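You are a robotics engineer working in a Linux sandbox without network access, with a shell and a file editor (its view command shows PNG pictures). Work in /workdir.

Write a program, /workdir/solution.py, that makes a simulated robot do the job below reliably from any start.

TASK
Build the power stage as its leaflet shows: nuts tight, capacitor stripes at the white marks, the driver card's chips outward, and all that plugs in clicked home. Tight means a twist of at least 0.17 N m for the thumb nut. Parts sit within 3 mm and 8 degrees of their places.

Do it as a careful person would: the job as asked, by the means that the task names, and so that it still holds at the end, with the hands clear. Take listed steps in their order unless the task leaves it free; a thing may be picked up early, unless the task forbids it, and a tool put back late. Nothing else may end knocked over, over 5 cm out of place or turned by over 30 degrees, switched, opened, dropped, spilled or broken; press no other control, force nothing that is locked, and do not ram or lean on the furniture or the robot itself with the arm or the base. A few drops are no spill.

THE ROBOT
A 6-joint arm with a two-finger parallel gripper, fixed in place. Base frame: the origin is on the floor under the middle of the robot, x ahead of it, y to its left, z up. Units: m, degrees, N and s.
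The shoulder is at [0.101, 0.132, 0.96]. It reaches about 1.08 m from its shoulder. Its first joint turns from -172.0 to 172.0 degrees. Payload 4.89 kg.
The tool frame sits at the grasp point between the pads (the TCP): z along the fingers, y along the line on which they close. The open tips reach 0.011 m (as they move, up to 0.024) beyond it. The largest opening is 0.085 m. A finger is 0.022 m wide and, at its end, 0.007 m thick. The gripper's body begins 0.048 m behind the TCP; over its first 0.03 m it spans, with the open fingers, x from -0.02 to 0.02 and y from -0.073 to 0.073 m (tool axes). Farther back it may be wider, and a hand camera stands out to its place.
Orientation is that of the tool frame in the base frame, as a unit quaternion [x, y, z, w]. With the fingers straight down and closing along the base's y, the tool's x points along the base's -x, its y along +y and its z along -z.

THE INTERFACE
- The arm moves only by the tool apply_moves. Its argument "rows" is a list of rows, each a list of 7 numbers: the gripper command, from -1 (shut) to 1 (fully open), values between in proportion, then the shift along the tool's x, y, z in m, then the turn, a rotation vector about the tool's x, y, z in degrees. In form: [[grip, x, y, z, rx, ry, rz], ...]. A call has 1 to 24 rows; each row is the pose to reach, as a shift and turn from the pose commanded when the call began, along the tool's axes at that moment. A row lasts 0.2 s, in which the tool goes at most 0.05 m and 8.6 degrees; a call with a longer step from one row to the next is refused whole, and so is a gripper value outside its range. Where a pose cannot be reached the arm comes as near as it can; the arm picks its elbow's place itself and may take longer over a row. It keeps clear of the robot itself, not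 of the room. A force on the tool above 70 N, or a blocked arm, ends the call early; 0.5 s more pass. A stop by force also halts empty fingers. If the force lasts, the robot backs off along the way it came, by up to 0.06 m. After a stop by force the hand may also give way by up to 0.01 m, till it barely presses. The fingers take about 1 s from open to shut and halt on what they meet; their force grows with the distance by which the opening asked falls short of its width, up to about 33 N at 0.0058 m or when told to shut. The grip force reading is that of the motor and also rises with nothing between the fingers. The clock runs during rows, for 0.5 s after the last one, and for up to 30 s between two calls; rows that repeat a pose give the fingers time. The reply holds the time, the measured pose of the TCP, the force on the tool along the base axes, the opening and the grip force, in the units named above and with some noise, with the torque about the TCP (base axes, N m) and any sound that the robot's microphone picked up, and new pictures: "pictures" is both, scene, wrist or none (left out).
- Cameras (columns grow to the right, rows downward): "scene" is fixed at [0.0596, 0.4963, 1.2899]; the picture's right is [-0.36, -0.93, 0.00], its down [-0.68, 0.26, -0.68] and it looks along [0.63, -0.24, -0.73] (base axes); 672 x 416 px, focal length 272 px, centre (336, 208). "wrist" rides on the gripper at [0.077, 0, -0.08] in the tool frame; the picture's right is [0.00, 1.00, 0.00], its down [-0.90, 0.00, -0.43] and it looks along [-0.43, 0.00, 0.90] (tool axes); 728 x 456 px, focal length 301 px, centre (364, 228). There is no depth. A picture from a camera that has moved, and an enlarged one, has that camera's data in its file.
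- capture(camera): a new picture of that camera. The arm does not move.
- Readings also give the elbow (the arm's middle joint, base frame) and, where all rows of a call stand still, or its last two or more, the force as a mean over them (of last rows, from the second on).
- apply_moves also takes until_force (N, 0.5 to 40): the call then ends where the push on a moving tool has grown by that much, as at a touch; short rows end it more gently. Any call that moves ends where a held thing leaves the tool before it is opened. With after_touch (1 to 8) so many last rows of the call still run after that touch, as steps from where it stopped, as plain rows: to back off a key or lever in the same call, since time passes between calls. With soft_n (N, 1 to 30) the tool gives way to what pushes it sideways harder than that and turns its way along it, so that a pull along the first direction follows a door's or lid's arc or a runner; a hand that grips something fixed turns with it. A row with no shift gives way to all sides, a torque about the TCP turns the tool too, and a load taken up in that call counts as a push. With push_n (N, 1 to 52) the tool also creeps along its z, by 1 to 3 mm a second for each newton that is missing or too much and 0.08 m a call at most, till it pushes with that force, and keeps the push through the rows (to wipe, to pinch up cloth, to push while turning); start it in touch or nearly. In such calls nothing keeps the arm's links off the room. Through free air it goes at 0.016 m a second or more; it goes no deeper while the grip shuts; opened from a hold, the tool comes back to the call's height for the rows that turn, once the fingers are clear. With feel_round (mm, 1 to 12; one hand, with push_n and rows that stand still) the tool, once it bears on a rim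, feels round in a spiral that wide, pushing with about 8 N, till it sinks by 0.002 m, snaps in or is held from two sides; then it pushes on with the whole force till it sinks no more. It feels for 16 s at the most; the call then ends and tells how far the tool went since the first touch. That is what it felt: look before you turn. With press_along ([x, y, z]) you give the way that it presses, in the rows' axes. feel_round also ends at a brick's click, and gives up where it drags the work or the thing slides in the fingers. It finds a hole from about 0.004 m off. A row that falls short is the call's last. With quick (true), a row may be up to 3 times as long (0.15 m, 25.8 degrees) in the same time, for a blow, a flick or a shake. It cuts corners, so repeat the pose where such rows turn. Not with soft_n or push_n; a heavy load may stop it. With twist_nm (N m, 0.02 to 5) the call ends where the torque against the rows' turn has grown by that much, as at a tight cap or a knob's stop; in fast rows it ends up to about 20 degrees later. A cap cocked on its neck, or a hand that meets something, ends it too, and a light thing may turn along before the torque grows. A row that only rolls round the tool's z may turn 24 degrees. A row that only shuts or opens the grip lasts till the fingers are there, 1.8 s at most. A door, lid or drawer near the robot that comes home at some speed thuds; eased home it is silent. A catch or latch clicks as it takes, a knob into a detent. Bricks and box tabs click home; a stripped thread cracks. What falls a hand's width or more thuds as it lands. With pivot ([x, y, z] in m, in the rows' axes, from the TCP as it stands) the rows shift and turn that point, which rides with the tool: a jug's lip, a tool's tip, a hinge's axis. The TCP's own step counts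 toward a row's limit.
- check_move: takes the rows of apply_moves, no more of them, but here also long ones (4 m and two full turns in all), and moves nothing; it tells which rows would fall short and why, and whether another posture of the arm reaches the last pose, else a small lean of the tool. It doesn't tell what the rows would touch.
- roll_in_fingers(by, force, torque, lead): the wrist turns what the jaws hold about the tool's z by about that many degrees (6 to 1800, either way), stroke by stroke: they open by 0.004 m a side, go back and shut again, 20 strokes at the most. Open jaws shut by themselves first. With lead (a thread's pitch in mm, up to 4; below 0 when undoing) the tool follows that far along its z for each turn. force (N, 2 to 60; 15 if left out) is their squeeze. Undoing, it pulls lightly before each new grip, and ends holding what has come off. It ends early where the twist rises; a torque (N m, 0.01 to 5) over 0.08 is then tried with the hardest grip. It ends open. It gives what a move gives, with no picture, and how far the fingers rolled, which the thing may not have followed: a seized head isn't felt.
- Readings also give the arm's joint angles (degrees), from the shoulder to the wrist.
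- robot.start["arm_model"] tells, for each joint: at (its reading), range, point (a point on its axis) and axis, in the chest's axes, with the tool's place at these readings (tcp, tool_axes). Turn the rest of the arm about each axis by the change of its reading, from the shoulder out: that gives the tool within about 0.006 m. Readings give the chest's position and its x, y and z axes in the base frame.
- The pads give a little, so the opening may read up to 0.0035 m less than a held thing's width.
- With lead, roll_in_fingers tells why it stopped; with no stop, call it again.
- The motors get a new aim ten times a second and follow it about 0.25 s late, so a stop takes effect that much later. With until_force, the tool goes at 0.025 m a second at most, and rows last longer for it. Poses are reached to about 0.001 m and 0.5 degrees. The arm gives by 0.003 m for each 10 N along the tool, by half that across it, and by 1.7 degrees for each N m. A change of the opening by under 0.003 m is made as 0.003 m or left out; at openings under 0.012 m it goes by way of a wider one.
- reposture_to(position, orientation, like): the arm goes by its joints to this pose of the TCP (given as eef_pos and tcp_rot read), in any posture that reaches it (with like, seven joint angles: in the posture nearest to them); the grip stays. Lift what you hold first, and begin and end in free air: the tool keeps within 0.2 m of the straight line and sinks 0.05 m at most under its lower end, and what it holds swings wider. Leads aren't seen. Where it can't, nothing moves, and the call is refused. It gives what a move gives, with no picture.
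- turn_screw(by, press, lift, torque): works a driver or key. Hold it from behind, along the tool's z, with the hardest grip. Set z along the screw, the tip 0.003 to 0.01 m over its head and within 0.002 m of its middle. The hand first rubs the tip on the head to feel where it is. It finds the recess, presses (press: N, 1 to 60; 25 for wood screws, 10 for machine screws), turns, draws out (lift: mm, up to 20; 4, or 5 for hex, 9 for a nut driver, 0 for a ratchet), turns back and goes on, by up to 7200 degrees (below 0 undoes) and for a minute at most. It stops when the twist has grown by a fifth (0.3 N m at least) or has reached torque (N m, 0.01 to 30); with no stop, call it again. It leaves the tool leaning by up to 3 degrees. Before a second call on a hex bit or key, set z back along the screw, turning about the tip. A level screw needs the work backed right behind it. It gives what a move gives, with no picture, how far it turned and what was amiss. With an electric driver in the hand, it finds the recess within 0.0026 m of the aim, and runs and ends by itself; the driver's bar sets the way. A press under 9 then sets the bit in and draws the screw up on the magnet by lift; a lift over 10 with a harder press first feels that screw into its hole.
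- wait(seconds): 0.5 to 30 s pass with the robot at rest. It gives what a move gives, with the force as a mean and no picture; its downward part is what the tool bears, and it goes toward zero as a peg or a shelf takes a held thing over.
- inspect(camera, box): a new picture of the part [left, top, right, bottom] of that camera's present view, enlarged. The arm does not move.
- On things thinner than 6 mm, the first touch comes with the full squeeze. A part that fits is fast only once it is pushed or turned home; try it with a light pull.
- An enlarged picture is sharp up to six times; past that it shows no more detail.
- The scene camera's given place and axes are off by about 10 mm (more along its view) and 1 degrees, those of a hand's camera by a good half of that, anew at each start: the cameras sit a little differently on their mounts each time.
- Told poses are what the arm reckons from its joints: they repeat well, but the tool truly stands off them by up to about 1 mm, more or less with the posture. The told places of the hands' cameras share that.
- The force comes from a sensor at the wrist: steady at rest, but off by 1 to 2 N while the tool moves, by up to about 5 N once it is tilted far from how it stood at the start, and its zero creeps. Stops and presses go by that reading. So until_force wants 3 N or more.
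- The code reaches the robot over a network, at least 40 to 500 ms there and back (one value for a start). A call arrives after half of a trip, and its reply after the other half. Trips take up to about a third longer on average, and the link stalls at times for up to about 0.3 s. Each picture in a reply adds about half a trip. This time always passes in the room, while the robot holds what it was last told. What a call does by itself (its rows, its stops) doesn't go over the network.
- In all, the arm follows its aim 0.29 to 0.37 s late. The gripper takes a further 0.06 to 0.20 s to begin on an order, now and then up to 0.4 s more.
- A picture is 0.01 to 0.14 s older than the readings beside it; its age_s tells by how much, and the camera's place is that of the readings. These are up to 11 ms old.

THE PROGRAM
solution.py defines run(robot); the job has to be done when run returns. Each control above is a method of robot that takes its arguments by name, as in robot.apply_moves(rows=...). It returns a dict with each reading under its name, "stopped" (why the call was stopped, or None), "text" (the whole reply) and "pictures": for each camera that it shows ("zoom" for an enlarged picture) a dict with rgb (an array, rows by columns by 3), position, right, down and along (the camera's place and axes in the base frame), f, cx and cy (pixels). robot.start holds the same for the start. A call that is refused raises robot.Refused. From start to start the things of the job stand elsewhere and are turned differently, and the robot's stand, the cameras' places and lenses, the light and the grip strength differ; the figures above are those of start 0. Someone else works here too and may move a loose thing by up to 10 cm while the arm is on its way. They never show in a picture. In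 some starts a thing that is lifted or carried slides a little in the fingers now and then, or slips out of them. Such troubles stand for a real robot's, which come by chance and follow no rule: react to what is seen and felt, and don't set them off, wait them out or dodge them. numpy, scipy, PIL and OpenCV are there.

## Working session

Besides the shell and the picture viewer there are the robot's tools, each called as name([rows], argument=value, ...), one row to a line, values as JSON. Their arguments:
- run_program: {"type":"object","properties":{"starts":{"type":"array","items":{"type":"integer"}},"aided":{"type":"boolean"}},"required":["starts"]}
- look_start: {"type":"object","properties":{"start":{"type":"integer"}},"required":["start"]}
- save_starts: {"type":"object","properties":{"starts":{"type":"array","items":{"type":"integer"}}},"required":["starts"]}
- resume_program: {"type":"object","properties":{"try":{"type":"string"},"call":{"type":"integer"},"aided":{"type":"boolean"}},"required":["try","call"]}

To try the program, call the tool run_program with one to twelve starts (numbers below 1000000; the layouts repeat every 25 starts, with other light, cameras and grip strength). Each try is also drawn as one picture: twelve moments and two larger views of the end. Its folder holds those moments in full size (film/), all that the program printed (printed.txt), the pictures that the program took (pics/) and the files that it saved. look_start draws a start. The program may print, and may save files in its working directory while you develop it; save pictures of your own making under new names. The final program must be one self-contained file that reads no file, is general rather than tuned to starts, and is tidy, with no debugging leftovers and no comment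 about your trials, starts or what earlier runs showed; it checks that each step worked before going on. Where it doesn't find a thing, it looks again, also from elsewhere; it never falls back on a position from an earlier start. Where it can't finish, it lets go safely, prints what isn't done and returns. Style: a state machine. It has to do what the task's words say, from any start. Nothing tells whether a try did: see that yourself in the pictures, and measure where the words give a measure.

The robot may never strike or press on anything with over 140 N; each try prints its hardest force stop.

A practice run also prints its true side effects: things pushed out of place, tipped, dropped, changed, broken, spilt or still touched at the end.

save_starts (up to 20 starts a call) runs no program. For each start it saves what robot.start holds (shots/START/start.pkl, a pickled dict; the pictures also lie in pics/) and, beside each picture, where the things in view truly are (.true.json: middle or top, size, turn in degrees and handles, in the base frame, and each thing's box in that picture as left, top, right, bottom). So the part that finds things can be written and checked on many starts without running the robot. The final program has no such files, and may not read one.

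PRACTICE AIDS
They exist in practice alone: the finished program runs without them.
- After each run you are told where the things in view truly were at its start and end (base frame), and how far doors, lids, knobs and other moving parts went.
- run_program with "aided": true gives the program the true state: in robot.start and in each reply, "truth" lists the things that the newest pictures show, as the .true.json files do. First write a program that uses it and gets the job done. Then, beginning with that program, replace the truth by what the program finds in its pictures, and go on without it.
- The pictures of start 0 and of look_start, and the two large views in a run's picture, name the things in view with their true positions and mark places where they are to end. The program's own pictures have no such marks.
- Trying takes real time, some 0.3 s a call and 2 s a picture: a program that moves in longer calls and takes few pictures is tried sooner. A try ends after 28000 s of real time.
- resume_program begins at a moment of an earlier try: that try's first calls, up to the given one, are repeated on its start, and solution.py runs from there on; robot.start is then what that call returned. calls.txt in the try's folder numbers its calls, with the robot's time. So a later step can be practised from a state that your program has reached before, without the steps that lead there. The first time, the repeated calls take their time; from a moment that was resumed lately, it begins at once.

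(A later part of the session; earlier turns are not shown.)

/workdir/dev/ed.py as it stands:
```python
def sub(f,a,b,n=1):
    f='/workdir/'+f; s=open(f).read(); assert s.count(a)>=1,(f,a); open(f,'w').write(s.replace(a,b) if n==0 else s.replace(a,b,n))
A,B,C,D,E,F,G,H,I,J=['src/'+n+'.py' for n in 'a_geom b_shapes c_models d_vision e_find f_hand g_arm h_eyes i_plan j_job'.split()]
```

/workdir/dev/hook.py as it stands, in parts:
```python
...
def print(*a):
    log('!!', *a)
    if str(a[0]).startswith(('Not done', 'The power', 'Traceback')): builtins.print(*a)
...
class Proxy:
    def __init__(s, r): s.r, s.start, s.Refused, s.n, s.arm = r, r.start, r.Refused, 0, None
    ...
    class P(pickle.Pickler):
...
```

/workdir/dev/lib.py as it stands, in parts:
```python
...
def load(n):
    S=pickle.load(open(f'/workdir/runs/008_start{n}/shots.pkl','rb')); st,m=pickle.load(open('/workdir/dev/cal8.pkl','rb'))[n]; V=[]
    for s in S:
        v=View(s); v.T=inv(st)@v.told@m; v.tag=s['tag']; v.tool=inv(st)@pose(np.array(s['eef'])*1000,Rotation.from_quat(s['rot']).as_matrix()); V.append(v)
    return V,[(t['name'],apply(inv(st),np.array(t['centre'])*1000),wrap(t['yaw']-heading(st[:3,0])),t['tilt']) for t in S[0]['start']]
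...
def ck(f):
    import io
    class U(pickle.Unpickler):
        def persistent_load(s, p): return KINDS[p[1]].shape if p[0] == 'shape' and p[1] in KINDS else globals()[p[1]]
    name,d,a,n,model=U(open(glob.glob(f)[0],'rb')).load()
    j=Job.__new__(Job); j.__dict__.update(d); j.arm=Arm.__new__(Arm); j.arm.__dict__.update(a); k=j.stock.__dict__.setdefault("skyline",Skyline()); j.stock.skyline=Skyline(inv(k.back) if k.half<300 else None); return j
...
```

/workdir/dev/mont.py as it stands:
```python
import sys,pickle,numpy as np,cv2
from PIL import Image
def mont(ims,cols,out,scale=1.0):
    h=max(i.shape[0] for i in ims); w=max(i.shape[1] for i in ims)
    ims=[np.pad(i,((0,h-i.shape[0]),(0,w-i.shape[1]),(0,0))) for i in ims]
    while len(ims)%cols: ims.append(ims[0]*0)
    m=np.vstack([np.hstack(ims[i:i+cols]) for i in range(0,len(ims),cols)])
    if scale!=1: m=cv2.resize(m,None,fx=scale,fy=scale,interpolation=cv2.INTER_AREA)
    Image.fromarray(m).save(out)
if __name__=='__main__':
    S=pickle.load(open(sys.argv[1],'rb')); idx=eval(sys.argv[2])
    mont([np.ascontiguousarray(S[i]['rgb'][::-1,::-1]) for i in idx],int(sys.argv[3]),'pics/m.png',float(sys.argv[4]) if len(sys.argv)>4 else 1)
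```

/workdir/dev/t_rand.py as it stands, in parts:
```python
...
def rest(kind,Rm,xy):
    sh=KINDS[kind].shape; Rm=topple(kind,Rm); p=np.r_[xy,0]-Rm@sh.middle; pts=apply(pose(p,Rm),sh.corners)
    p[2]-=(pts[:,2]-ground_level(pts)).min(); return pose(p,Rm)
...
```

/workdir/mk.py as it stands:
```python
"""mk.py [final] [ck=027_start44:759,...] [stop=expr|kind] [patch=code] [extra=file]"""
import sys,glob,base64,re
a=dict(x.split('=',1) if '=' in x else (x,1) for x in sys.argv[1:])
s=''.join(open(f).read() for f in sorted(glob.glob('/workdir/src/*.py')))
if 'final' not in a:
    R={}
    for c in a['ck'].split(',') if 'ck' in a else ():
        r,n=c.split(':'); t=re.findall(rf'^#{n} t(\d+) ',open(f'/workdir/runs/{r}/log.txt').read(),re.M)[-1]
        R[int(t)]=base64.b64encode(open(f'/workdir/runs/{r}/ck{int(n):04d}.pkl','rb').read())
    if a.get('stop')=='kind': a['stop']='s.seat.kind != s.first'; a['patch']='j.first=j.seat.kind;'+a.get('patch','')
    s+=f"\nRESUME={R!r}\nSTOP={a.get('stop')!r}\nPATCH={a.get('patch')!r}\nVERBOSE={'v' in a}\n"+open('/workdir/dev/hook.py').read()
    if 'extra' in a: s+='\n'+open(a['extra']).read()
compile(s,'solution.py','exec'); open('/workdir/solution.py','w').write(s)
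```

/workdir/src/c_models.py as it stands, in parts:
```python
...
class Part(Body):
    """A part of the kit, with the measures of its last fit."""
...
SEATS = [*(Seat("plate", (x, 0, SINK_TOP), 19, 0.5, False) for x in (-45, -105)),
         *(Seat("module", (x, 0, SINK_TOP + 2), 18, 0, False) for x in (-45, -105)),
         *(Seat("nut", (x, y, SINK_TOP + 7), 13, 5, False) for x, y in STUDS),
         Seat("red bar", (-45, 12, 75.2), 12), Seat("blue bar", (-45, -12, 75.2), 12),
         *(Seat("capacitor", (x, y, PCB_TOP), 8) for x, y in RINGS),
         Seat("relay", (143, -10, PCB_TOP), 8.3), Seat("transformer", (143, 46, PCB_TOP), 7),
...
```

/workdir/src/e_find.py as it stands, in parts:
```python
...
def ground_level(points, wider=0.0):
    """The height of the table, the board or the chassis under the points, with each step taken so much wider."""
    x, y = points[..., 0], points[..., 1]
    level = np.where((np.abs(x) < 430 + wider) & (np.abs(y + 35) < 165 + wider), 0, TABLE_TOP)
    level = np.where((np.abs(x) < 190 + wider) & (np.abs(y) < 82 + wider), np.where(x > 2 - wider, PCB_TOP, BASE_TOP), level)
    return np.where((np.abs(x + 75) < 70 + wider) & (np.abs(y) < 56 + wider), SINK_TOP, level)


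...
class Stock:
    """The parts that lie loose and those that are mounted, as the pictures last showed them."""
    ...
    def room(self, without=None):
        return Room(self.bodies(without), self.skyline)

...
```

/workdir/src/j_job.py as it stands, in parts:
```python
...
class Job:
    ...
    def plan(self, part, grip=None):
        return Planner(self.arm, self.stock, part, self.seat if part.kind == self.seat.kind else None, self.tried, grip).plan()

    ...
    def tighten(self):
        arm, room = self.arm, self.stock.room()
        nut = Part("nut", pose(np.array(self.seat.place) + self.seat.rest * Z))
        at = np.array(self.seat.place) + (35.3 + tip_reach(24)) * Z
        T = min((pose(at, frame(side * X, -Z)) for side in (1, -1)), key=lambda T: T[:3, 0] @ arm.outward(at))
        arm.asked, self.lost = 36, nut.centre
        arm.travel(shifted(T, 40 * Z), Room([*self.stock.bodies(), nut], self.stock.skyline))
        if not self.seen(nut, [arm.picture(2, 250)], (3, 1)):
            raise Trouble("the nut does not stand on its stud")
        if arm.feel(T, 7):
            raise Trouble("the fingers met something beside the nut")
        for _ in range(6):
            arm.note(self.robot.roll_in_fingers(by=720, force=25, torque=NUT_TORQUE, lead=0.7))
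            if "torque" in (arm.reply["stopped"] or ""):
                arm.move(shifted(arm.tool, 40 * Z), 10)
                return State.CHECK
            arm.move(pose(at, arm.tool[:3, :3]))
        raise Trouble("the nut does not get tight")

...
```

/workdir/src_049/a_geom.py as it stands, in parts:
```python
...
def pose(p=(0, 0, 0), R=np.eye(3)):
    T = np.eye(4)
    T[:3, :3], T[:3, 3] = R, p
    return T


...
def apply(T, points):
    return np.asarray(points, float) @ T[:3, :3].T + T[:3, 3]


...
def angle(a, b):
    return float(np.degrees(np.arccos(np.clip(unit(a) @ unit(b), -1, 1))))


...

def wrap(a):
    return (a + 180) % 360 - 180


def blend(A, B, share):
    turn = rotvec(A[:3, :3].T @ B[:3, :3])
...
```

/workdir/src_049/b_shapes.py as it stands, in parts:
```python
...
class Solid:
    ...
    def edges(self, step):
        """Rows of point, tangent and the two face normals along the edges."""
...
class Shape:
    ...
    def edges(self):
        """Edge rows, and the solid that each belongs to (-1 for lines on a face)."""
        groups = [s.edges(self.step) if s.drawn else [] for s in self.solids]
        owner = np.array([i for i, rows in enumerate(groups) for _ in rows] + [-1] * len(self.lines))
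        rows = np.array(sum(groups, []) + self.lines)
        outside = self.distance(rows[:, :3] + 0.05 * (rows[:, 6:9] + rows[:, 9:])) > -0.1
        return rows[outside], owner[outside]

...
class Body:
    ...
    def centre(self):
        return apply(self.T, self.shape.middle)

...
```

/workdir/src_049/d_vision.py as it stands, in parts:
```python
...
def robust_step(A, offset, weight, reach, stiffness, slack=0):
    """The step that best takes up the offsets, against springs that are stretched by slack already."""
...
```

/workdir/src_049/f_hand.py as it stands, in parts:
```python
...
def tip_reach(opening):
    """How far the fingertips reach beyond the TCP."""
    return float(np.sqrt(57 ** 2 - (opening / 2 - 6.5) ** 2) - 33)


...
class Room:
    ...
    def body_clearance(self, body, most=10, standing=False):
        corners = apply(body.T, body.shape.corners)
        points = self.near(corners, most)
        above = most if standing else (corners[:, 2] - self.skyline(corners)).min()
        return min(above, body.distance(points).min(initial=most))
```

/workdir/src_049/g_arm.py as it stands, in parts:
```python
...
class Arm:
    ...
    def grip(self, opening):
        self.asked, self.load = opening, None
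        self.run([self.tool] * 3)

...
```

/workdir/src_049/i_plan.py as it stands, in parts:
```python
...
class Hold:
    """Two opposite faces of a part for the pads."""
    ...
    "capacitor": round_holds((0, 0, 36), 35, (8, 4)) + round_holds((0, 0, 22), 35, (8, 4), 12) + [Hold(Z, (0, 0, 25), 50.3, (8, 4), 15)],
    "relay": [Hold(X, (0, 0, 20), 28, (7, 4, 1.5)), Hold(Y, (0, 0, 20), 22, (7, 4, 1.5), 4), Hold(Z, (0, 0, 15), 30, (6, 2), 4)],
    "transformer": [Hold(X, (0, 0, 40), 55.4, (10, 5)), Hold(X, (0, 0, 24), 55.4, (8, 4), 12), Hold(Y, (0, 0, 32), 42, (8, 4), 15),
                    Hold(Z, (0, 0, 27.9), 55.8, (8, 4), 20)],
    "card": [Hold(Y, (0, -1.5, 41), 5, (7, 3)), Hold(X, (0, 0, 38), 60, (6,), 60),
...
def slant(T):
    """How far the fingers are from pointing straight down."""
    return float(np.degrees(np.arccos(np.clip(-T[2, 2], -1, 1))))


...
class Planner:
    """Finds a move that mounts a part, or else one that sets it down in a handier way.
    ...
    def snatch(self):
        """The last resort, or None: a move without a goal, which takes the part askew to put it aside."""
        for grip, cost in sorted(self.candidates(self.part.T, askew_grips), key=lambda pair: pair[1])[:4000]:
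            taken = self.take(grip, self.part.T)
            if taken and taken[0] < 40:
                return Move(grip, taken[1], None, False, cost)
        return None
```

```bash
cd /workdir && cat > dev/t_far.py <<'E'
exec(open('/workdir/dev/t_rand.py').read().split('def job')[0])
def job(a):
    si,seed=a; rng=np.random.default_rng(seed*100+si); j=ck('runs/054_start67/ck0010.pkl'); arm=j.arm; seat=SEATS[si]; k=Stock()
    k.mounted=[Part(s.kind,pose(s.place)) for s in SEATS[:si]]; room=k.room()
    for tr in range(500):
        xy=np.array([rng.uniform(400,500),rng.uniform(-120,90)])
        p=Part(seat.kind,rest(seat.kind,Rotation.random(random_state=rng.integers(1e9)).as_matrix(),xy))
        pts=apply(p.T,p.shape.corners)
        if np.ptp(ground_level(pts))==0 and room.body_clearance(p,standing=True)>0.3: break
    k.loose.append(p); reach=np.linalg.norm((apply(arm.station,p.centre)-arm.kinematics.origin)[:2])
    m=Planner(arm,k,p,seat).plan(); s=m or Planner(arm,k,p,None).snatch()
    return si,round(reach),p.centre.round().tolist(),round(angle(p.T[:3,2],Z)),'plan' if m else 'snatch' if s else 'FAIL', s and round(slant(p.T@s.grip.T))
if __name__=='__main__':
    with Pool(2) as P: out=P.map(job,[(s,i) for s in eval(sys.argv[1]) for i in eval(sys.argv[2])],1)
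    for s in eval(sys.argv[1]):
        print(SEATS[s].kind,' '.join(f"{o[1]}{ {'plan':'+','snatch':'s','FAIL':'X'}[o[4]]}{o[5] or ''}" for o in sorted(o for o in out if o[0]==s)))
E
time python3 dev/t_far.py "(12,13,14)" "range(40)"
```

```text
capacitor 898+30 922+51 935+10 938+10 940+10 955+10 958+12 962+13 963+20 964+20 975+30 975+20 978+20 979+30 981+30 983+21 985+26 996+30 997+30 1010+32 1010+30 1019+30 1027+39 1027+40 1029+30 1032+40 1033+39 1035+42 1035+39 1048+40 1049+40 1052s52 1053+43 1058+48 1062+50 1063+50 1068X 1072+50 1082X 1087X
relay 905+ 905+30 914+10 921+10 924+10 938+10 941+10 942+10 943+10 944+10 948+30 952+20 953+10 953+30 955+40 961+40 969+40 971s20 973+30 975+30 975+20 977+20 989+30 992+30 996+30 1000+40 1001+30 1017+40 1042X 1045+40 1049+40 1057X 1065s50 1067X 1068X 1076X 1077X 1080X 1081X 1084X
transformer 895+30 925+30 926+10 947+33 948+17 954+11 964+17 966+30 969+33 971+17 973+33 974+30 975s53 979+30 981+20 995+19 1006+30 1007+60 1008s24 1010s26 1017+40 1019s30 1028s30 1030+29 1031s53 1032s36 1034+30 1035s42 1035X 1036X 1055+40 1059X 1059s44 1060s50 1064X 1075s50 1079X 1085X 1088X 1101X
real	2m3.664s
user	4m0.662s
sys	0m1.497s
```

```bash
cd /workdir && ls shots | tr '\n' ' '; ls shots/17 shots/17/pics; python3 - <<'E'
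import json,glob,numpy as np,pickle
for n in list(range(20))+list(range(100,117)):
    try: fs=glob.glob(f'shots/{n}/pics/*.true.json')
    except: continue
    L={}
    for f in fs:
        d=json.load(open(f)); d=d if isinstance(d,list) else d.get('things',d)
        for t in d: L[(t['name'],tuple(np.round(t.get('middle',t.get('centre',t.get('top'))),3)))]=1
    if not fs: continue
    st=pickle.load(open(f'shots/{n}/start.pkl','rb')); o=(np.array(st['arm_model']['point'][0])+st['chest position'])*1000
    r=sorted([(round(np.linalg.norm(np.array(p[:2])*1000-o[:2])),nm[-9:]) for nm,p in L if any(k in nm for k in('capac','relay','transf','card','fan','module','nut','plate'))],reverse=True)
    print(n,o.round(),r[:3])
E
```

```text
0 1 10 100 101 102 103 104 105 106 107 108 109 11 110 111 112 113 114 115 116 12 13 14 15 16 17 18 19 2 26 27 3 4 5 51 6 7 8 9 shots/17:
pics
start.pkl

shots/17/pics:
000_scene.json
000_scene.png
000_scene.true.json
000_wrist.json
000_wrist.png
000_wrist.true.json
0 [ 60.   0. 960.] [(905, 'tor plate'), (904, 'capacitor'), (883, 'tor plate')]
1 [ 60.  -0. 960.] [(890, 'quare fan'), (842, 'tor plate'), (823, 'tor plate')]
2 [ 60.   0. 960.] [(821, 'capacitor'), (811, 'tor plate'), (787, 'tor plate')]
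3 [ 60.   0. 960.] [(937, 'art relay'), (922, 'tor plate'), (897, 'tor plate')]
4 [ 60.  -0. 960.] [(831, 'tor plate'), (802, 'tor plate'), (798, 'art relay')]
5 [ 60.   0. 960.] [(881, 'capacitor'), (795, 'tor plate'), (788, 'art relay')]
6 [ 60.   0. 960.] [(811, 'tor plate'), (786, 'tor plate'), (785, 'capacitor')]
7 [ 60.   0. 960.] [(877, 'tor plate'), (853, 'art relay'), (848, 'quare fan')]
8 [ 60.  -0. 960.] [(923, 'tor plate'), (922, 'capacitor'), (897, 'tor plate')]
9 [ 60.  -0. 960.] [(872, 'tor plate'), (841, 'art relay'), (832, 'quare fan')]
10 [ 60.   0. 960.] [(929, 'art relay'), (905, 'tor plate'), (883, 'tor plate')]
11 [ 60.   0. 960.] [(949, 'art relay'), (942, 'tor plate'), (913, 'tor plate')]
12 [ 60.  -0. 960.] [(892, 'quare fan'), (831, 'tor plate'), (802, 'tor plate')]
13 [ 60.   0. 960.] [(944, 'quare fan'), (942, 'tor plate'), (913, 'tor plate')]
14 [ 60.   0. 960.] [(825, 'quare fan'), (765, 'tor plate'), (742, 'ansformer')]
15 [ 60.   0. 960.] [(988, 'art relay'), (891, 'capacitor'), (842, 'tor plate')]
16 [ 60.  -0. 960.] [(888, 'capacitor'), (829, 'tor plate'), (829, 'ansformer')]
17 [ 60.  -0. 960.] [(1027, 'capacitor'), (1017, 'art relay'), (880, 'ansformer')]
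18 [ 60.   0. 960.] [(853, 'art relay'), (758, 'capacitor'), (746, 'tor plate')]
19 [ 60.   0. 960.] [(889, 'art relay'), (877, 'quare fan'), (874, 'capacitor')]
100 [ 60.   0. 960.] [(905, 'tor plate'), (903, 'capacitor'), (883, 'tor plate')]
101 [ 60.   0. 960.] [(890, 'quare fan'), (842, 'tor plate'), (823, 'tor plate')]
102 [ 60.   0. 960.] [(821, 'capacitor'), (811, 'tor plate'), (787, 'tor plate')]
103 [ 60.   0. 960.] [(937, 'art relay'), (923, 'tor plate'), (897, 'tor plate')]
104 [ 60.   0. 960.] [(830, 'tor plate'), (802, 'tor plate'), (798, 'art relay')]
105 [ 60.   0. 960.] [(881, 'capacitor'), (795, 'tor plate'), (788, 'art relay')]
106 [ 60.   0. 960.] [(811, 'tor plate'), (787, 'tor plate'), (785, 'capacitor')]
107 [ 60.  -0. 960.] [(878, 'tor plate'), (853, 'art relay'), (849, 'quare fan')]
108 [ 60.   0. 960.] [(922, 'tor plate'), (921, 'capacitor'), (897, 'tor plate')]
109 [ 60.   0. 960.] [(872, 'tor plate'), (841, 'art relay'), (833, 'quare fan')]
110 [ 60.   0. 960.] [(929, 'art relay'), (905, 'tor plate'), (883, 'tor plate')]
111 [ 60.   0. 960.] [(949, 'art relay'), (942, 'tor plate'), (913, 'tor plate')]
112 [ 60.   0. 960.] [(891, 'quare fan'), (830, 'tor plate'), (802, 'tor plate')]
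113 [ 60.   0. 960.] [(944, 'quare fan'), (942, 'tor plate'), (913, 'tor plate')]
114 [ 60.  -0. 960.] [(825, 'quare fan'), (765, 'tor plate'), (742, 'ansformer')]
115 [ 60.   0. 960.] [(988, 'art relay'), (891, 'capacitor'), (842, 'tor plate')]
116 [ 60.   0. 960.] [(887, 'capacitor'), (830, 'ansformer'), (829, 'tor plate')]
```

```bash
cd /workdir && python3 - <<'E'
exec(open('/workdir/dev/ed.py').read())
sub(I,'''    "relay": [Hold(X, (0, 0, 20), 28, (7, 4, 1.5)), Hold(Y, (0, 0, 20), 22, (7, 4, 1.5), 4), Hold(Z, (0, 0, 15), 30, (6, 2), 4)],''',
'''    "relay": [Hold(X, (0, 0, 20), 28, (7, 4, 1.5)), Hold(Y, (0, 0, 20), 22, (7, 4, 1.5), 4), Hold(Z, (0, 0, 15), 30, (6, 2), 4)]
    + [Hold(axis, (0, 0, 15), width, (-1, -4), 50) for axis, width in ((X, 28), (Y, 22), (Z, 30))],''')
sub(I,'''                    Hold(Z, (0, 0, 27.9), 55.8, (8, 4), 20)],''','''                    Hold(Z, (0, 0, 27.9), 55.8, (8, 4), 20), Hold(X, (0, 0, 30), 55.4, (-1,), 60), Hold(Y, (0, 0, 32), 42, (-2,), 60)],''')
E
python3 dev/t67.py | sed -n '1,3p'; time python3 dev/t_far.py "(13,14)" "range(40)"
```

```text
relay [453.713  10.133   1.784] [[-0.14, 0.0, 0.99], [0.99, 0.01, 0.14], [-0.01, 1.0, -0.0]] 0.9818183183670044
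reach 1020.4048017188612 [ 0.589  0.808 -0.   ]
(28, 42, 49.783157005483645, 49.78315700548365, False, np.float64(123.78865174114773), 90.21820425035062) 2.746400833129883
relay 905+ 905+30 914+10 921+10 924+10 938+10 941+10 942+10 943+10 944+10 948+30 952+20 953+10 953+30 955+40 961+40 969+40 971+50 973+30 975+30 975+20 977+20 989+30 992+30 996+30 1000+40 1001+30 1017+40 1042s40 1045+40 1049+40 1057X 1065s50 1067X 1068s44 1076s53 1077s53 1080X 1081X 1084X
transformer 895+30 925+30 926+10 947+33 948+17 954+11 964+17 966+30 969+33 971+17 973+33 974+30 975+20 979+30 981+20 995+19 1006+30 1007+60 1008s24 1010s26 1017+40 1019s30 1028s30 1030+29 1031s53 1032+50 1034+30 1035s42 1035X 1036+37 1055+40 1059X 1059s44 1060s50 1064X 1075+50 1079+60 1085X 1088X 1101X
real	0m52.899s
user	1m42.224s
sys	0m0.626s
```

```bash
cd /workdir && python3 mk.py ck=054_start67:10 "patch=for s in j.seats[:13]: s.part=Part(s.kind,pose(s.place)); j.stock.mounted.append(s.part)" && echo ok
```

```text
ok
```

resume_program(try="054_start67", call=598)

```text
start 67: the program ran to its end; ended at 2369 s after 162 calls; force stops 0; side effects: none; picture: runs/055_start67/film.png
truly, at the start (base frame, m): pink insulator plate middle [0.578, 0.691, 0.759], turned -45.0 degrees; white switching module middle [0.491, 0.56, 0.769], turned -49.0 degrees; pink insulator plate middle [0.525, 0.744, 0.759], turned -45.0 degrees; white switching module middle [0.426, 0.631, 0.769], turned -51.0 degrees; small square fan middle [0.419, 0.716, 0.78], turned -37.0 degrees; thumb nut middle [0.438, 0.504, 0.76], turned -87.0 degrees; thumb nut middle [0.496, 0.431, 0.756], turned -158.0 degrees; thumb nut middle [0.56, 0.416, 0.76], turned 98.0 degrees; thumb nut middle [0.653, 0.373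, 0.76], turned -31.0 degrees; red bus bar middle [0.733, 0.302, 0.766], turned -45.0 degrees; blue bus bar middle [0.677, 0.269, 0.757], turned -21.0 degrees; striped capacitor middle [0.783, 0.18, 0.768], turned 119.0 degrees; striped capacitor middle [0.889, 0.141, 0.768], turned -77.0 degrees; striped capacitor middle [1.085, 0.058, 0.758], turned -1.0 degrees; main transformer middle [0.898, 0.27, 0.772], turned -60.0 degrees; orange start relay middle [1.064, 0.162, 0.756], turned 58.0 degrees
truly, at the end (base frame, m): pink insulator plate middle [0.709, 0.504, 0.797], turned -45.0 degrees; white switching module middle [0.709, 0.504, 0.817], turned -45.0 degrees; pink insulator plate middle [0.666, 0.546, 0.797], turned -45.0 degrees; white switching module middle [0.666, 0.546, 0.817], turned 135.0 degrees; small square fan middle [0.624, 0.589, 0.786], turned -45.0 degrees; thumb nut middle [0.638, 0.518, 0.823], turned -13.0 degrees; thumb nut middle [0.737, 0.532, 0.823], turned 174.0 degrees; thumb nut middle [0.694, 0.574, 0.823], turned -131.0 degrees; thumb nut middle [0.68, 0.475, 0.823], turned -149.0 degrees; red bus bar middle [0.717, 0.512, 0.835], turned 135.0 degrees; blue bus bar middle [0.7, 0.495, 0.835], turned -45.0 degrees; striped capacitor middle [0.757, 0.387, 0.793], turned -46.0 degrees; striped capacitor middle [0.825, 0.455, 0.793], turned -48.0 degrees; striped capacitor middle [0.791, 0.421, 0.793], turned -47.0 degrees; main transformer middle [0.874, 0.403, 0.796], turned -45.0 degrees; orange start relay middle [0.834, 0.364, 0.783], turned 135.0 degrees
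The power stage is built.
```

```bash
cd /workdir && sed -n 1,60p src/a_geom.py; cat src/b_shapes.py
```

```text
from dataclasses import dataclass, replace
from enum import Enum, auto
from functools import cached_property, lru_cache

import numpy as np
import cv2
from scipy import ndimage, optimize
from scipy.spatial import ConvexHull, cKDTree
from scipy.spatial.transform import Rotation

# Lengths are in mm and angles in degrees throughout; the robot's metres are converted at the interface.
X, Y, Z = np.eye(3)


# ---------------------------------------------------------------- poses

def unit(v):
    v = np.asarray(v, float)
    return v / np.maximum(np.linalg.norm(v, axis=-1, keepdims=True), 1e-12)


def rot(axis, degrees):
    return Rotation.from_rotvec(unit(axis) * degrees, degrees=True).as_matrix()


def rotvec(R):
    return Rotation.from_matrix(R).as_rotvec(degrees=True)


def pose(p=(0, 0, 0), R=np.eye(3)):
    T = np.eye(4)
    T[:3, :3], T[:3, 3] = R, p
    return T


def twist(x):
    """The pose for a shift x[:3] and a rotation vector x[3:]."""
    return pose(x[:3], Rotation.from_rotvec(x[3:], degrees=True).as_matrix())


def inv(T):
    return pose(-T[:3, :3].T @ T[:3, 3], T[:3, :3].T)


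def apply(T, points):
    return np.asarray(points, float) @ T[:3, :3].T + T[:3, 3]


def shifted(T, by):
    return pose(T[:3, 3] + by, T[:3, :3])


def frame(y, z):
    """The rotation with this z axis and its y axis as near as may be to y."""
    z = unit(z)
    x = unit(np.cross(y, z))
    return np.column_stack([x, np.cross(z, x), z])


def angle(a, b):


# ---------------------------------------------------------------- shapes

def sphere_points(count):
    k = np.arange(count) + 0.5
    z, turn = 1 - 2 * k / count, np.pi * (1 + 5 ** 0.5) * k
    return np.column_stack([np.sqrt(1 - z * z) * np.cos(turn), np.sqrt(1 - z * z) * np.sin(turn), z])


DIRECTIONS = sphere_points(200)

# Each colour as it looks beside the kitting board: red, green, blue, the spread of its shading, and its sheen.
COLOURS = {"other": (128, 128, 128, 0.5, 0), "board": (144, 137, 114, 0.19, 3), "table": (69, 97, 130, 0.19, 11),
           "metal": (138, 138, 134, 0.33, 25), "green": (25, 92, 53, 0.31, 34), "red": (140, 39, 31, 0.33, 15),
           "blue": (43, 85, 175, 0.27, 16), "brass": (144, 117, 49, 0.37, 20), "white": (228, 228, 218, 0.28, 7),
           "black": (40, 40, 39, 0.4, 22), "pink": (228, 164, 167, 0.13, 7), "copper": (145, 78, 36, 0.36, 16),
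           "navy": (35, 47, 92, 0.28, 30), "orange": (208, 101, 24, 0.21, 19), "yellow": (226, 190, 20, 0.31, 21)}
COLOUR_INDEX = {name: i for i, name in enumerate(COLOURS)}


class Solid:
    """A convex piece of one colour. A piece that is not drawn only hides and obstructs."""

    def __init__(self, points, colour, drawn=True):
        self.points, self.colour, self.drawn = np.array(points, float), colour, drawn
        self.hull = ConvexHull(self.points)
        self.planes = np.unique(self.hull.equations.round(4) + 0.0, axis=0)

    def moved(self, T):
        return Solid(apply(T, self.points), self.colour, self.drawn)

    def edges(self, step):
        """Rows of point, tangent and the two face normals along the edges."""
        rows, normals = [], self.hull.equations[:, :3]
        for i, (corners, beside) in enumerate(zip(self.hull.simplices, self.hull.neighbors)):
            for k, j in enumerate(beside):
                if j > i and normals[i] @ normals[j] < 0.999:
                    a, b = self.points[np.delete(corners, k)]
                    count = max(1, round(np.linalg.norm(b - a) / step))
                    rows += [np.r_[a + (b - a) * (n + 0.5) / count, unit(b - a), normals[i], normals[j]] for n in range(count)]
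        return rows

    def surface(self, area, rng):
        """Rows of point and normal, one for so much area."""
        a, b, c = self.points[self.hull.simplices].transpose(1, 0, 2)
        total = np.cumsum(np.linalg.norm(np.cross(b - a, c - a), axis=1) / 2)
        face = np.searchsorted(total, np.arange(area / 2, total[-1], area))
        s, t = np.sqrt(rng.random((len(face), 1))), (np.arange(len(face))[:, None] * 0.618034) % 1
        return np.hstack([a[face] * (1 - s) + s * (b[face] * (1 - t) + c[face] * t), self.hull.equations[face, :3]])


def box(xs, ys, zs, colour, bevel=0.0, drawn=True):
    low, high = np.array([sorted(r) if np.ndim(r) else (-r, r) for r in (xs, ys, zs)], float).T
    signs = np.array([(i, j, k) for i in (-1, 1) for j in (-1, 1) for k in (-1, 1)])
    cuts = bevel * (1 - np.eye(3)) if bevel else np.zeros((1, 3))
    return Solid(np.vstack([(low + high) / 2 + signs * ((high - low) / 2 - cut) for cut in cuts]), colour, drawn)


def lathe(profile, colour, at=(0, 0), sides=24, drawn=True):
    """A piece turned about z from (radius, z) pairs."""
    turn = np.arange(sides) * 2 * np.pi / sides
    return Solid([(at[0] + r * np.cos(a), at[1] + r * np.sin(a), z) for r, z in profile for a in turn], colour, drawn)


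def circle(centre, radius, count=20):
    """Edge rows of a hole's or rim's outline in a face that looks up."""
    turn = (np.arange(count) + 0.5) * 2 * np.pi / count
    return [np.r_[np.array(centre) + radius * np.array([c, s, 0]), -s, c, 0, Z, Z] for c, s in zip(np.cos(turn), np.sin(turn))]


class Shape:
    """A rigid thing made of solids, with samples of its edges and of its surface."""

    def __init__(self, solids, lines=(), step=2.0):
        self.solids, self.step = solids, step
        self.planes = np.vstack([s.planes for s in solids])
        self.first = np.cumsum([0] + [len(s.planes) for s in solids[:-1]])
        corners = np.vstack([s.points for s in solids])
        self.corners = corners[ConvexHull(corners).vertices]
        self.middle = (corners.min(0) + corners.max(0)) / 2
        self.radius = np.linalg.norm(corners - self.middle, axis=1).max()
        half = np.ptp(corners, axis=0) / 2
        self.levers = np.sqrt((half ** 2).sum() - half ** 2)
        self.lines = list(lines)

    def distance(self, points):
        """How far outside the points lie (a lower bound near corners); below 0 inside."""
        return np.maximum.reduceat(points @ self.planes[:, :3].T + self.planes[:, 3], self.first, axis=1).min(1)

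    def hides(self, points, eye):
        """Whether the shape lies between each point and the eye."""
        near = points @ self.planes[:, :3].T + self.planes[:, 3]
        rise = (self.planes[:, :3] @ eye + self.planes[:, 3]) - near
        share = -near / np.where(np.abs(rise) < 1e-9, 1e-9, rise)
        enter = np.maximum.reduceat(np.where(rise < 0, share, 0), self.first, axis=1)
        leave = np.minimum.reduceat(np.where(rise >= 0, share, 1), self.first, axis=1)
        return (np.maximum(enter, 0) + 0.002 < np.minimum(leave, 1)).any(1)

    @cached_property
    def edges(self):
        """Edge rows, and the solid that each belongs to (-1 for lines on a face)."""
        groups = [s.edges(self.step) if s.drawn else [] for s in self.solids]
        owner = np.array([i for i, rows in enumerate(groups) for _ in rows] + [-1] * len(self.lines))
        rows = np.array(sum(groups, []) + self.lines)
        outside = self.distance(rows[:, :3] + 0.05 * (rows[:, 6:9] + rows[:, 9:])) > -0.1
        return rows[outside], owner[outside]

    @cached_property
    def skin(self):
        """Surface points, their normals and colours, and the area that each stands for."""
        rng = np.random.default_rng(0)
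        whole, parts = sum(s.hull.area for s in self.solids), []
        for s in self.solids:
            area = min(whole / 900, s.hull.area / 36)
            parts += [np.r_[row, COLOUR_INDEX[s.colour], area] for row in s.surface(area, rng)]
        rows = np.array(parts)
        rows = rng.permutation(rows[self.distance(rows[:, :3] + 0.06 * rows[:, 3:6]) > 0]).astype(np.float32)
        return rows[:, :3], rows[:, 3:6], rows[:, 6].astype(int), rows[:, 7]

    @cached_property
    def cloud(self):
        """Points that outline the shape as an obstacle."""
        points = np.vstack([self.edges[0][:, :3], self.skin[0], self.corners])
        return points[np.unique((points / 2.5).round(), axis=0, return_index=True)[1]]

    @cached_property
    def exposure(self):
        """The area that each surface point shows toward each of DIRECTIONS."""
        points, normals, _, area = self.skin
        lifted = points + 0.1 * normals
        return np.array([area * np.maximum(normals @ d, 0) * ~self.hides(lifted, self.middle + 200 * d)
                         for d in DIRECTIONS], np.float32)

    @cached_property
    def least_area(self):
        """An area that the shape shows from nearly every side."""
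        return float(np.percentile(self.exposure.sum(1), 15))


class Body:
    """A shape at a pose."""

    def __init__(self, shape, T):
        self.shape, self.T = shape, T

    @property
    def centre(self):
        return apply(self.T, self.shape.middle)

    def distance(self, points):
        return self.shape.distance(apply(inv(self.T), points))

    def hides(self, points, eye):
        rays = unit(points - eye)
        near = np.linalg.norm(np.cross(rays, self.centre - eye), axis=1) < self.shape.radius
        hidden, back = np.zeros(len(points), bool), inv(self.T)
        if near.any():
            hidden[near] = self.shape.hides(apply(back, points[near]), apply(back, eye))
        return hidden
```

```bash
cd /workdir && cat src/d_vision.py src/h_eyes.py; grep -n "relay\|LOCATE\|!!" runs/055_start67/log.txt | cut -c1-200 | head -30
```

```text
# ---------------------------------------------------------------- pictures

class View:
    """A picture, with the pose T of its camera (x right, y down, z along) and the pose that the robot told."""

    def __init__(self, picture):
        self.rgb, self.f = np.ascontiguousarray(picture["rgb"], np.uint8), picture["f"]
        self.principal = np.array([picture["cx"], picture["cy"]]) - 0.5
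        self.size = np.array(self.rgb.shape[1::-1])
        axes = np.column_stack([picture[k] for k in ("right", "down", "along")])
        self.T = self.told = pose(np.array(picture["position"]) * 1000, Rotation.from_matrix(axes).as_matrix())
        self.hand, self.likelihood = [], None

    @property
    def eye(self):
        return self.T[:3, 3]

    def project(self, points):
        """Pixels and depths of points."""
        seen = (points - self.eye) @ self.T[:3, :3]
        depth = np.maximum(seen[..., 2], 1.0)
        return self.principal + self.f * seen[..., :2] / depth[..., None], depth

    def grain(self, point):
        """The size of a pixel at the point."""
        return float(self.project(point)[1] / self.f)

    def shows(self, pixels, margin=0):
        return ((pixels >= margin) & (pixels <= self.size - 1 - margin)).all(-1)

    def margin(self, point):
        """How far inside the picture's border a point lies, in mm."""
        pixel = self.project(point)[0]
        return min(*pixel, *(self.size - pixel)) * self.grain(point)

    def frames(self, body):
        return self.margin(body.centre) > 0.5 * body.shape.radius

    def rays(self, pixels):
        """The step for each mm of depth behind the pixels."""
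        return (pixels - self.principal) / self.f @ self.T[:3, :2].T + self.T[:3, 2]

    def on_level(self, pixels, z):
        rays = self.rays(pixels)
        return self.eye + rays * ((z - self.eye[2]) / np.minimum(rays[..., 2:], -1e-3))

    @cached_property
    def features(self):
        """Brightness and two colour differences, on a log scale."""
        red, green, blue = cv2.split(np.log(cv2.GaussianBlur(self.rgb.astype(np.float32), (0, 0), 0.8) + 25))
        return cv2.merge([(red + green + blue) * 0.27, (red - green) * 1.2, (blue - green) * 1.2])

    def render(self, bodies):
        """Depth and colour index of the bodies and of the robot's hand, at half the picture's size."""
        columns, rows = self.size // 2
        u = ((2 * np.arange(columns) + 0.5 - self.principal[0]) / self.f).astype(np.float32)
        v = ((2 * np.arange(rows) + 0.5 - self.principal[1]) / self.f).astype(np.float32)
        nearness, colour = np.full((rows, columns), 1e-5, np.float32), np.full((rows, columns), COLOUR_INDEX["other"])
        for body in [*bodies, *self.hand]:
            T = inv(self.T) @ body.T
            for solid in body.shape.solids:
                points, window = apply(T, solid.points), np.s_[:, :]
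                if points[:, 2].min() > 1:
                    pixels = (self.principal + self.f * points[:, :2] / points[:, 2:]) / 2
                    (left, top), (right, bottom) = np.clip([pixels.min(0), pixels.max(0) + 2], 0, (columns, rows)).astype(int)
                    window = np.s_[top:bottom, left:right]
                planes = solid.planes @ inv(T)
                front = planes[:, 3] > 0
                if not nearness[window].size or not front.any():
                    continue
                a, b, c = (-planes[:, :3] / (planes[:, 3:] + 1e-9)).T.astype(np.float32)[:, :, None, None]
                cuts = a * u[window[1]] + (b * v[window[0], None] + c)
                entry = cuts[front].min(0)
                hit = (entry > cuts[~front].max(0)) & (entry > nearness[window])
                nearness[window][hit], colour[window][hit] = entry[hit], COLOUR_INDEX[solid.colour]
        return 1 / nearness, colour


def lookup(image, pixels):
    """Values of a half-size image at pixels of the whole picture."""
    column = np.clip((pixels[..., 0] + 0.5) * 0.5, 0, image.shape[1] - 1).astype(np.int32)
    row = np.clip((pixels[..., 1] + 0.5) * 0.5, 0, image.shape[0] - 1).astype(np.int32)
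    return image[row, column]


# ---------------------------------------------------------------- fitting by edges

class Outline:
    """The edges of a body that a view should show, to be matched with those of its picture."""

    def __init__(self, view, body, depth=None):
        self.view, self.body = view, body
        rows, owner = body.shape.edges
        toward = apply(inv(body.T), view.eye) - rows[:, :3]
        first, second = (toward * rows[:, 6:9]).sum(1) > 0, (toward * rows[:, 9:]).sum(1) > 0
        crease = ((rows[:, 6:9] * rows[:, 9:]).sum(1) < 0.5) | (owner < 0)
        rows = rows[(first != second) | (first & second & crease)]
        lifted = apply(body.T, rows[:, :3] + 0.03 * (rows[:, 6:9] + rows[:, 9:]))
        pixels, far = view.project(lifted)
        seen = view.shows(pixels, 4)
        if depth is not None:
            seen &= lookup(depth, pixels) > far - 4
        seen[seen] = ~body.hides(lifted[seen], view.eye)
        self.rows = rows[seen]

    def match(self, reach):
        """For each edge point: its place, the way across the edge, the offset found that way, and a weight."""
        view, T = self.view, self.body.T
        points = apply(T, self.rows[:, :3])
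        if not len(points):
            return points, points, np.zeros(0), np.zeros(0)
        pixels, depth = view.project(points)
        along = unit(view.project(points + 0.1 * self.rows[:, 3:6] @ T[:3, :3].T)[0] - pixels)
        across, scale = along[:, ::-1] * (1, -1), depth / view.f
        span = min(int(2.2 * reach / np.median(scale)), 60) + 3
        steps, profile = np.arange(-span, span + 1), 0
        for side in (-1.5, 0, 1.5):
            at = (pixels[:, None] + steps[:, None] * across[:, None] + side * along[:, None]).astype(np.float32)
            profile += cv2.remap(view.features, at, None, cv2.INTER_LINEAR, borderMode=cv2.BORDER_REPLICATE) / 3
        slope = np.linalg.norm(profile[:, 2:] - profile[:, :-2], axis=2)
        before, here, after = slope[:, :-2], slope[:, 1:-1], slope[:, 2:]
        merit = (here >= after) * (here > before) * np.sqrt(here) * np.exp(-0.5 * (steps[2:-2] * scale[:, None] / reach) ** 2)
        best = np.arange(len(points)), merit.argmax(1)
        bend = np.minimum(before[best] - 2 * here[best] + after[best], -1e-6)
        offset = steps[2:-2][best[1]] + np.clip(0.5 * (before[best] - after[best]) / bend, -0.5, 0.5)
        weight = np.clip((here[best] - 0.03) / 0.12, 0, 1) * (merit[best] > 0)
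        way = np.column_stack([across, -((pixels - view.principal) * across).sum(1) / view.f]) @ view.T[:3, :3].T
        return points, way, offset * scale, weight


def jacobian(points, way, centre):
    """How far points move along their ways with a twist about the centre."""
    return np.hstack([way, np.radians(np.cross(points - centre, way))])


def robust_step(A, offset, weight, reach, stiffness, slack=0):
    """The step that best takes up the offsets, against springs that are stretched by slack already."""
    x = np.zeros(A.shape[1])
    for _ in range(4):
        w = weight / (1 + ((offset - A @ x) / (0.5 * reach)) ** 2)
        x = np.linalg.solve(A.T @ (A * w[:, None]) + stiffness, A.T @ (w * offset) - stiffness @ (slack + 0 * x))
    return x


def springs(shift, turn, along=np.eye(3), about=np.eye(3), lever=np.zeros(3)):
    """The stiffness that holds a fit to its prior, from the spreads expected along and about axes at a lever from its middle."""
    M = np.block([[along.T, along.T @ np.radians(np.cross(np.eye(3), lever)).T], [np.zeros((3, 3)), about.T]])
    return M.T @ np.diag(1 / np.square([*shift, *turn])) @ M


def fit_edges(body, views, depths=None, reaches=(2, 2, 1.5, 1, 1, 0.6, 0.6, 0.4), prior=None):
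    """Moves the body onto its edges in the views; returns the share of the edges that were met.

    A prior is the expected pose with the stiffness that holds the body to it.
    """
    for k, reach in enumerate(reaches):
        if k % 3 == 0:
            outlines = [Outline(view, body, depth) for view, depth in zip(views, depths or [None] * len(views))]
        points, way, offset, weight = map(np.concatenate, zip(*(outline.match(reach) for outline in outlines)))
        if len(points) < 12:
            return 0.0
        centre, stiffness, slack = body.centre, np.diag([0.3] * 3 + [0.03] * 3), 0
        if prior:
            expected, stiffness = prior
            slack = np.r_[centre - apply(expected, body.shape.middle), rotvec(body.T[:3, :3] @ expected[:3, :3].T)]
        step = robust_step(jacobian(points, way, centre), offset, weight, reach, stiffness, slack)
        body.T = pose(centre) @ twist(step) @ pose(-centre) @ body.T
    return float(np.mean(weight * (np.abs(offset) < max(0.45, reaches[-1]))))


def calibrate(views, station, mount):
    """The station's pose and the correction of the camera's mount, from views that each stand fitted to the chassis."""
    marks = np.array([(x, y, 30) for x in (-150, 180) for y in (-70, 70)])

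    def unpack(x):
        return station @ twist(np.r_[x[:3], 0, 0, x[3]]), mount @ twist(x[4:])

    def misfit(x):
        place, correction = unpack(x)
        errors = [(apply(inv(view.told @ correction) @ place, marks) - apply(inv(view.T), marks)) * (1, 1, 0.4) for view in views]
        return np.r_[np.ravel(errors), 0.02 * x[4:], place[2, 3] - BOARD_HEIGHT]

    result = optimize.least_squares(misfit, np.zeros(10), loss="soft_l1", f_scale=0.4)
    return *unpack(result.x), float(np.sqrt(np.mean(result.fun ** 2)))


# ---------------------------------------------------------------- finding the chassis and the leaflet

PCB_MIDDLE = np.array([94.0, 0, PCB_TOP])


def green_patches(view, level, purity):
    """Rectangles (middle, heading of the long side) of green that could be the circuit board, the likeliest first."""
    red, green, blue = cv2.split(cv2.blur(view.rgb.astype(np.float32), (2, 2)))
    mask = ((green > red + purity * (0.3 * red + 5)) & (green > blue + purity * (0.12 * blue + 3))).astype(np.uint8)
    size = max(3, int(view.f / 50))
    count, labels, stats, _ = cv2.connectedComponentsWithStats(cv2.morphologyEx(mask, cv2.MORPH_CLOSE, np.ones((size, size))))
    found = []
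    for label in np.flatnonzero(stats[1:, cv2.CC_STAT_AREA] > 60) + 1:
        points = view.on_level(np.argwhere(labels == label)[:, ::-1], level)
        middle, sides, turn = cv2.minAreaRect(points[:, :2].astype(np.float32))
        misfit = np.abs(np.log((np.sort(sides) + 1) / (156, 184))).sum()
        if misfit < 1.2 and 400 < np.hypot(*middle) < 1200:
            found.append((misfit, np.array([*middle, level]), turn + 90 * (sides[0] < sides[1])))
    return [patch[1:] for patch in sorted(found, key=lambda patch: patch[0])]


def likely_boards(view):
    return [patch for purity in (1, 0.4) for patch in green_patches(view, BOARD_HEIGHT + PCB_TOP, purity)[:2]]


def station_at(middle, turn):
    return pose(middle, rot(Z, turn)) @ pose(-PCB_MIDDLE)


def chassis_in(view, guess=None):
    """The chassis' pose in the base frame as one view shows it, or None. The view is left standing in the station frame."""
    view.T, view.hand = view.told, []
    guesses = [] if guess is None else [guess]
    for middle, turn in likely_boards(view):
        guesses += [station_at(middle, turn + quarter) for quarter in (0, 180, 90, 270)]
    best = (0.55, None)
    for shift in ((0, 0, 0), (12, 0, 0), (-12, 0, 0), (0, 12, 0), (0, -12, 0)):
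        for T in guesses:
            body = Body(CHASSIS.shape, T @ pose(shift))
            if fit_edges(body, [view], reaches=(12, 10, 8, 6, 6, 4, 3, 2, 2)) > 0.5:
                fit_edges(body, [view])
                met = fit_edges(Body(body.shape, body.T), [view], reaches=(1.4 * view.grain(body.centre),))
                best = max(best, (met, body.T), key=lambda pair: pair[0])
            if best[0] > 0.68:
                break
        if best[1] is not None:
            view.T = inv(best[1]) @ view.told
            return best[1]
    return None


def leaflet_in(views):
    """The pose of the middle of the leaflet's foot, by its outline against the blue table, or None."""
    def outline(wider):
        foot = [(x, -wider, 0) for x in np.linspace(-LEAFLET_HALF, LEAFLET_HALF, 24)]
        return np.array(foot + [(side * (LEAFLET_HALF + wider), y, LEAFLET_SLOPE * y) for side in (-1, 1) for y in (3, 8, 13, 18)])

    places = np.array([(x, y, TABLE_TOP) for x in range(-120, 121, 5) for y in range(144, 261, 3)])
    blues = [np.clip((view.rgb[..., 2] / (view.rgb[..., 0] + 5.0) - 1.05) * 4, 0, 1) for view in views]
    best = (0.5, None)
    for turn in range(-18, 19):
        points = places[:, None, None] + np.array([outline(5), outline(-3)]) @ rot(Z, turn).T
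        steps, counts = np.zeros(points[:, 0, :, 0].shape), 1e-9
        for view, blue in zip(views, blues):
            pixels = view.project(points)[0]
            shown, (columns, rows) = view.shows(pixels).all(1), np.moveaxis(np.clip(pixels, 0, view.size - 1).astype(int), -1, 0)
            steps, counts = steps - shown * np.diff(blue[rows, columns], axis=1)[:, 0], counts + shown
        scores = (steps / counts).mean(1)
        best = max(best, (scores.max(), pose(places[scores.argmax()], rot(Z, turn))), key=lambda pair: pair[0])
    return best[1]
2:    transformer [254. -32.  21.] 94; card [310.  61.  25.] 6; fan [-401.  -54.   29.] 1; relay [454.  11.   3.] 91 []
4:#20 t2045 LOCATE relay
5:   relay [454.07  10.33   1.71] tilt 90.4 e0.98 c2.93 -> w30 o35 39>40 cost 154 goal [ 240.   -104.83   11.  ]
6:#24 t2062 GRASP relay
7:   seen relay #26 ok d[ 0.38 -0.19  0.03] r0.0 e1.00 c2.92 a1.23
11:#30 t2078 LIFT relay
13:#31 t2080 SET_DOWN relay
18:#38 t2098 LOCATE relay
19:   relay [ 239.29 -119.68   10.99] tilt 90.3 e0.95 c2.88 -> w28 o42 30>60 cost 57 goal [ 270. -120.    0.]
20:#42 t2105 GRASP relay
21:   seen relay #44 ok d[0.02 0.53 0.06] r0.0 e0.99 c2.52 a1.17
25:#48 t2118 LIFT relay
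27:#49 t2120 SET_DOWN relay
32:#55 t2133 LOCATE relay
33:   relay [ 269.36 -120.05   15.29] tilt 0.4 e0.94 c2.89 -> w28 o42 0>0 cost 1 goal [143. -10.  18.]
34:#59 t2140 GRASP relay
35:   seen relay #61 ok d[ 0.01 -0.4   0.01] r0.0 e0.97 c2.97 a1.17
39:#65 t2152 LIFT relay
41:#66 t2154 ALIGN relay
48:#73 t2166 INSERT relay
53:#77 t2175 PRESS relay
56:#80 t2182 CHECK relay
57:   seen relay #81 ok d[-0.09 -0.09  0.07] r0.1 e0.96 c2.71 a1.05
58:#81 t2182 CHOOSE relay
59:#81 t2182 LOCATE transformer
73:#98 t2216 LOCATE transformer
98:#121 t2262 LOCATE card
123:#144 t2310 LOCATE fan
158:   seen relay #171 ok d[0.1  0.28 0.5 ] r0.3 e0.82 c1.39 a1.24
163:!! The power stage is built.
```

```bash
cd /workdir && grep -n "drawn" src/*.py | grep -v e_find | grep -v g_arm; python3 mk.py final && python3 - <<'E'
import ast,re,collections
s=open('solution.py').read(); t=ast.parse(s)
names=collections.Counter(re.findall(r'[A-Za-z_]\w*',s))
defs=set()
for n in ast.walk(t):
    if isinstance(n,(ast.FunctionDef,ast.ClassDef)): defs.add(n.name)
    if isinstance(n,ast.Name) and isinstance(n.ctx,ast.Store): defs.add(n.id)
    if isinstance(n,ast.Attribute) and isinstance(n.ctx,ast.Store): defs.add(n.attr)
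    if isinstance(n,ast.arg): defs.add(n.arg)
    if isinstance(n,ast.alias): defs.add((n.asname or n.name))
print('once:',[d for d in defs if names[d]<2])
# unused args / locals per function
for f in ast.walk(t):
    if isinstance(f,ast.FunctionDef):
        loads={n.id for n in ast.walk(f) if isinstance(n,ast.Name) and isinstance(n.ctx,ast.Load)}
        st={n.id for n in ast.walk(f) if isinstance(n,ast.Name) and isinstance(n.ctx,ast.Store)}|{a.arg for a in f.args.args}
        u=st-loads-{'_','self'}
        if u: print(f.name,u)
print([ (i+1,len(l)) for i,l in enumerate(s.split('\n')) if len(l)>140])
print(len(s.split('\n')))
E
grep -n "#" solution.py | grep -v "# ------"
```

```text
src/b_shapes.py:23:    """A convex piece of one colour. A piece that is not drawn only hides and obstructs."""
src/b_shapes.py:25:    def __init__(self, points, colour, drawn=True):
src/b_shapes.py:26:        self.points, self.colour, self.drawn = np.array(points, float), colour, drawn
src/b_shapes.py:31:        return Solid(apply(T, self.points), self.colour, self.drawn)
src/b_shapes.py:53:def box(xs, ys, zs, colour, bevel=0.0, drawn=True):
src/b_shapes.py:57:    return Solid(np.vstack([(low + high) / 2 + signs * ((high - low) / 2 - cut) for cut in cuts]), colour, drawn)
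src/b_shapes.py:60:def lathe(profile, colour, at=(0, 0), sides=24, drawn=True):
src/b_shapes.py:63:    return Solid([(at[0] + r * np.cos(a), at[1] + r * np.sin(a), z) for r, z in profile for a in turn], colour, drawn)
src/b_shapes.py:103:        groups = [s.edges(self.step) if s.drawn else [] for s in self.solids]
once: ['press', 'grasp', '__call__', 'survey', 'align', 'wrap', 'find_bench', 'set_down', 'finish', 'choose', 'locate', 'insert', 'tighten', 'check', 'recover']
green_patches {'count'}
tighten {'room'}
[(388, 141), (679, 141), (819, 144), (1362, 141), (1561, 146), (1599, 144)]
2118
11:# Lengths are in mm and angles in degrees throughout; the robot's metres are converted at the interface.
144:# Each colour as it looks beside the kitting board: red, green, blue, the spread of its shading, and its sheen.
295:# The station frame has its origin on the kitting board under the middle of the chassis,
296:# x along the chassis from the fan to the transformer, y toward the leaflet and z up.
297:# Each part's frame has its origin in the middle of its underside.
395:    mark: tuple             # colours by which it is spotted, and the width of that patch
396:    lookalikes: np.ndarray  # turns about its middle after which it looks much the same
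423:# The turns about its middle after which a part does its duty just as well.
456:    lead: float         # how far above its place the part meets what guides it
457:    rest: float = 1.5   # how far above its place a light push leaves it
1340:    axis: np.ndarray  # the line on which the fingers close
1343:    bites: tuple      # how far the fingertips may reach past the centre, the best first
1345:    turns: tuple = range(0, 360, 10)  # of the fingers about that line
1346:    flat: np.ndarray = None           # the normal of a thin part, whose edges the fingers reach by skimming what it lies on
1396:    T: np.ndarray  # the tool in the part's frame
1688:        self.held = None           # the part in the fingers, in the tool frame
1689:        self.lost = np.zeros(3)    # where a part that is missing was last known
```

```bash
cd /workdir && cp -r src src_055 && python3 - <<'E'
exec(open('/workdir/dev/ed.py').read())
sub(B,'"""A convex piece of one colour. A piece that is not drawn only hides and obstructs."""','"""A convex piece of one colour."""')
sub(B,'def __init__(self, points, colour, drawn=True):\n        self.points, self.colour, self.drawn = np.array(points, float), colour, drawn','def __init__(self, points, colour):\n        self.points, self.colour = np.array(points, float), colour')
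sub(B,'self.colour, self.drawn)','self.colour)')
sub(B,', drawn=True):','):',0)
sub(B,'colour, drawn)','colour)',0)
sub(B,'[s.edges(self.step) if s.drawn else [] for s in self.solids]','[s.edges(self.step) for s in self.solids]')
sub(A,'def wrap(a):\n    return (a + 180) % 360 - 180\n\n\n','')
sub(H,'count, labels, stats, _ =','_, labels, stats, _ =')
sub(J,'''        arm, room = self.arm, self.stock.room()
        nut = Part("nut", pose(np.array(self.seat.place) + self.seat.rest * Z))
        at = np.array(self.seat.place) + (35.3 + tip_reach(24)) * Z''','''        arm, place = self.arm, np.array(self.seat.place)
        nut, at = Part("nut", pose(place + self.seat.rest * Z)), place + (35.3 + tip_reach(24)) * Z''')
sub(D,'def robust_step(A, offset, weight, reach, stiffness, slack=0):','def robust_step(A, offset, weight, reach, stiffness, slack):')
sub(D,'stiffness @ (slack + 0 * x))','stiffness @ slack)')
sub(D,'np.diag([0.3] * 3 + [0.03] * 3), 0\n','np.diag([0.3] * 3 + [0.03] * 3), np.zeros(6)\n')
E
grep -n "robust_step\|drawn" src/*.py | grep -v "g_arm"; echo "def wrap(a): return (a + 180) % 360 - 180" >> dev/lib.py; python3 mk.py final; awk 'length>140{print FILENAME":"FNR": "$0}' src/*.py
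```

```text
src/d_vision.py:138:def robust_step(A, offset, weight, reach, stiffness, slack):
src/d_vision.py:168:        step = robust_step(jacobian(points, way, centre), offset, weight, reach, stiffness, slack)
src/e_find.py:24:        drawn = np.hypot(rgb * (tint if name in ("board", "table") else shaded) * np.maximum(1 + spread * shade, 0.1), sheen * glare) * light
src/e_find.py:25:        top = drawn.max(1, keepdims=True)
src/e_find.py:26:        drawn += (top - drawn) * np.clip((top - 163) / 320, 0, 1) * wash
src/e_find.py:27:        drawn = np.minimum(drawn, 203 + 52 * np.tanh(np.maximum(drawn - 203, 0) / 52))
src/e_find.py:28:        counts = np.bincount(shade_cells(drawn), minlength=SHADES ** 3).astype(np.float32) / count
src/c_models.py:97:     rims = [np.r_[apply(T, row[:3]), (row[3:].reshape(3, 3) @ T[:3, :3].T).ravel()] for T in faces for row in circle((0, 0, 12.5), 27.2, 40)]
src/e_find.py:24:         drawn = np.hypot(rgb * (tint if name in ("board", "table") else shaded) * np.maximum(1 + spread * shade, 0.1), sheen * glare) * light
src/e_find.py:164:         self.seats = [seat for seat in SEATS if seat.kind == kind and not any(np.allclose(part.T[:3, 3], seat.place) for part in stock.mounted)]
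src/i_plan.py:30:                for hold in (Hold(X, (0, y, 1), 38, (4,), abs(y), leaning(20)), Hold(X, (0, y, 1), 38, (-0.8,), 100 + abs(y), leaning(30), Z),
src/i_plan.py:229:         return self.cheapest(P, [(cost + 0.8 * slants(grip), grip, goals) for grip, cost in self.candidates(P) if slants(grip) <= steepest], True)
src/i_plan.py:267:                         options.append((cost + lean ** 2 / 160 + 30 * roll + 3 * hover, grip, lambda grip, down=down: self.resting(grip, down)))
```

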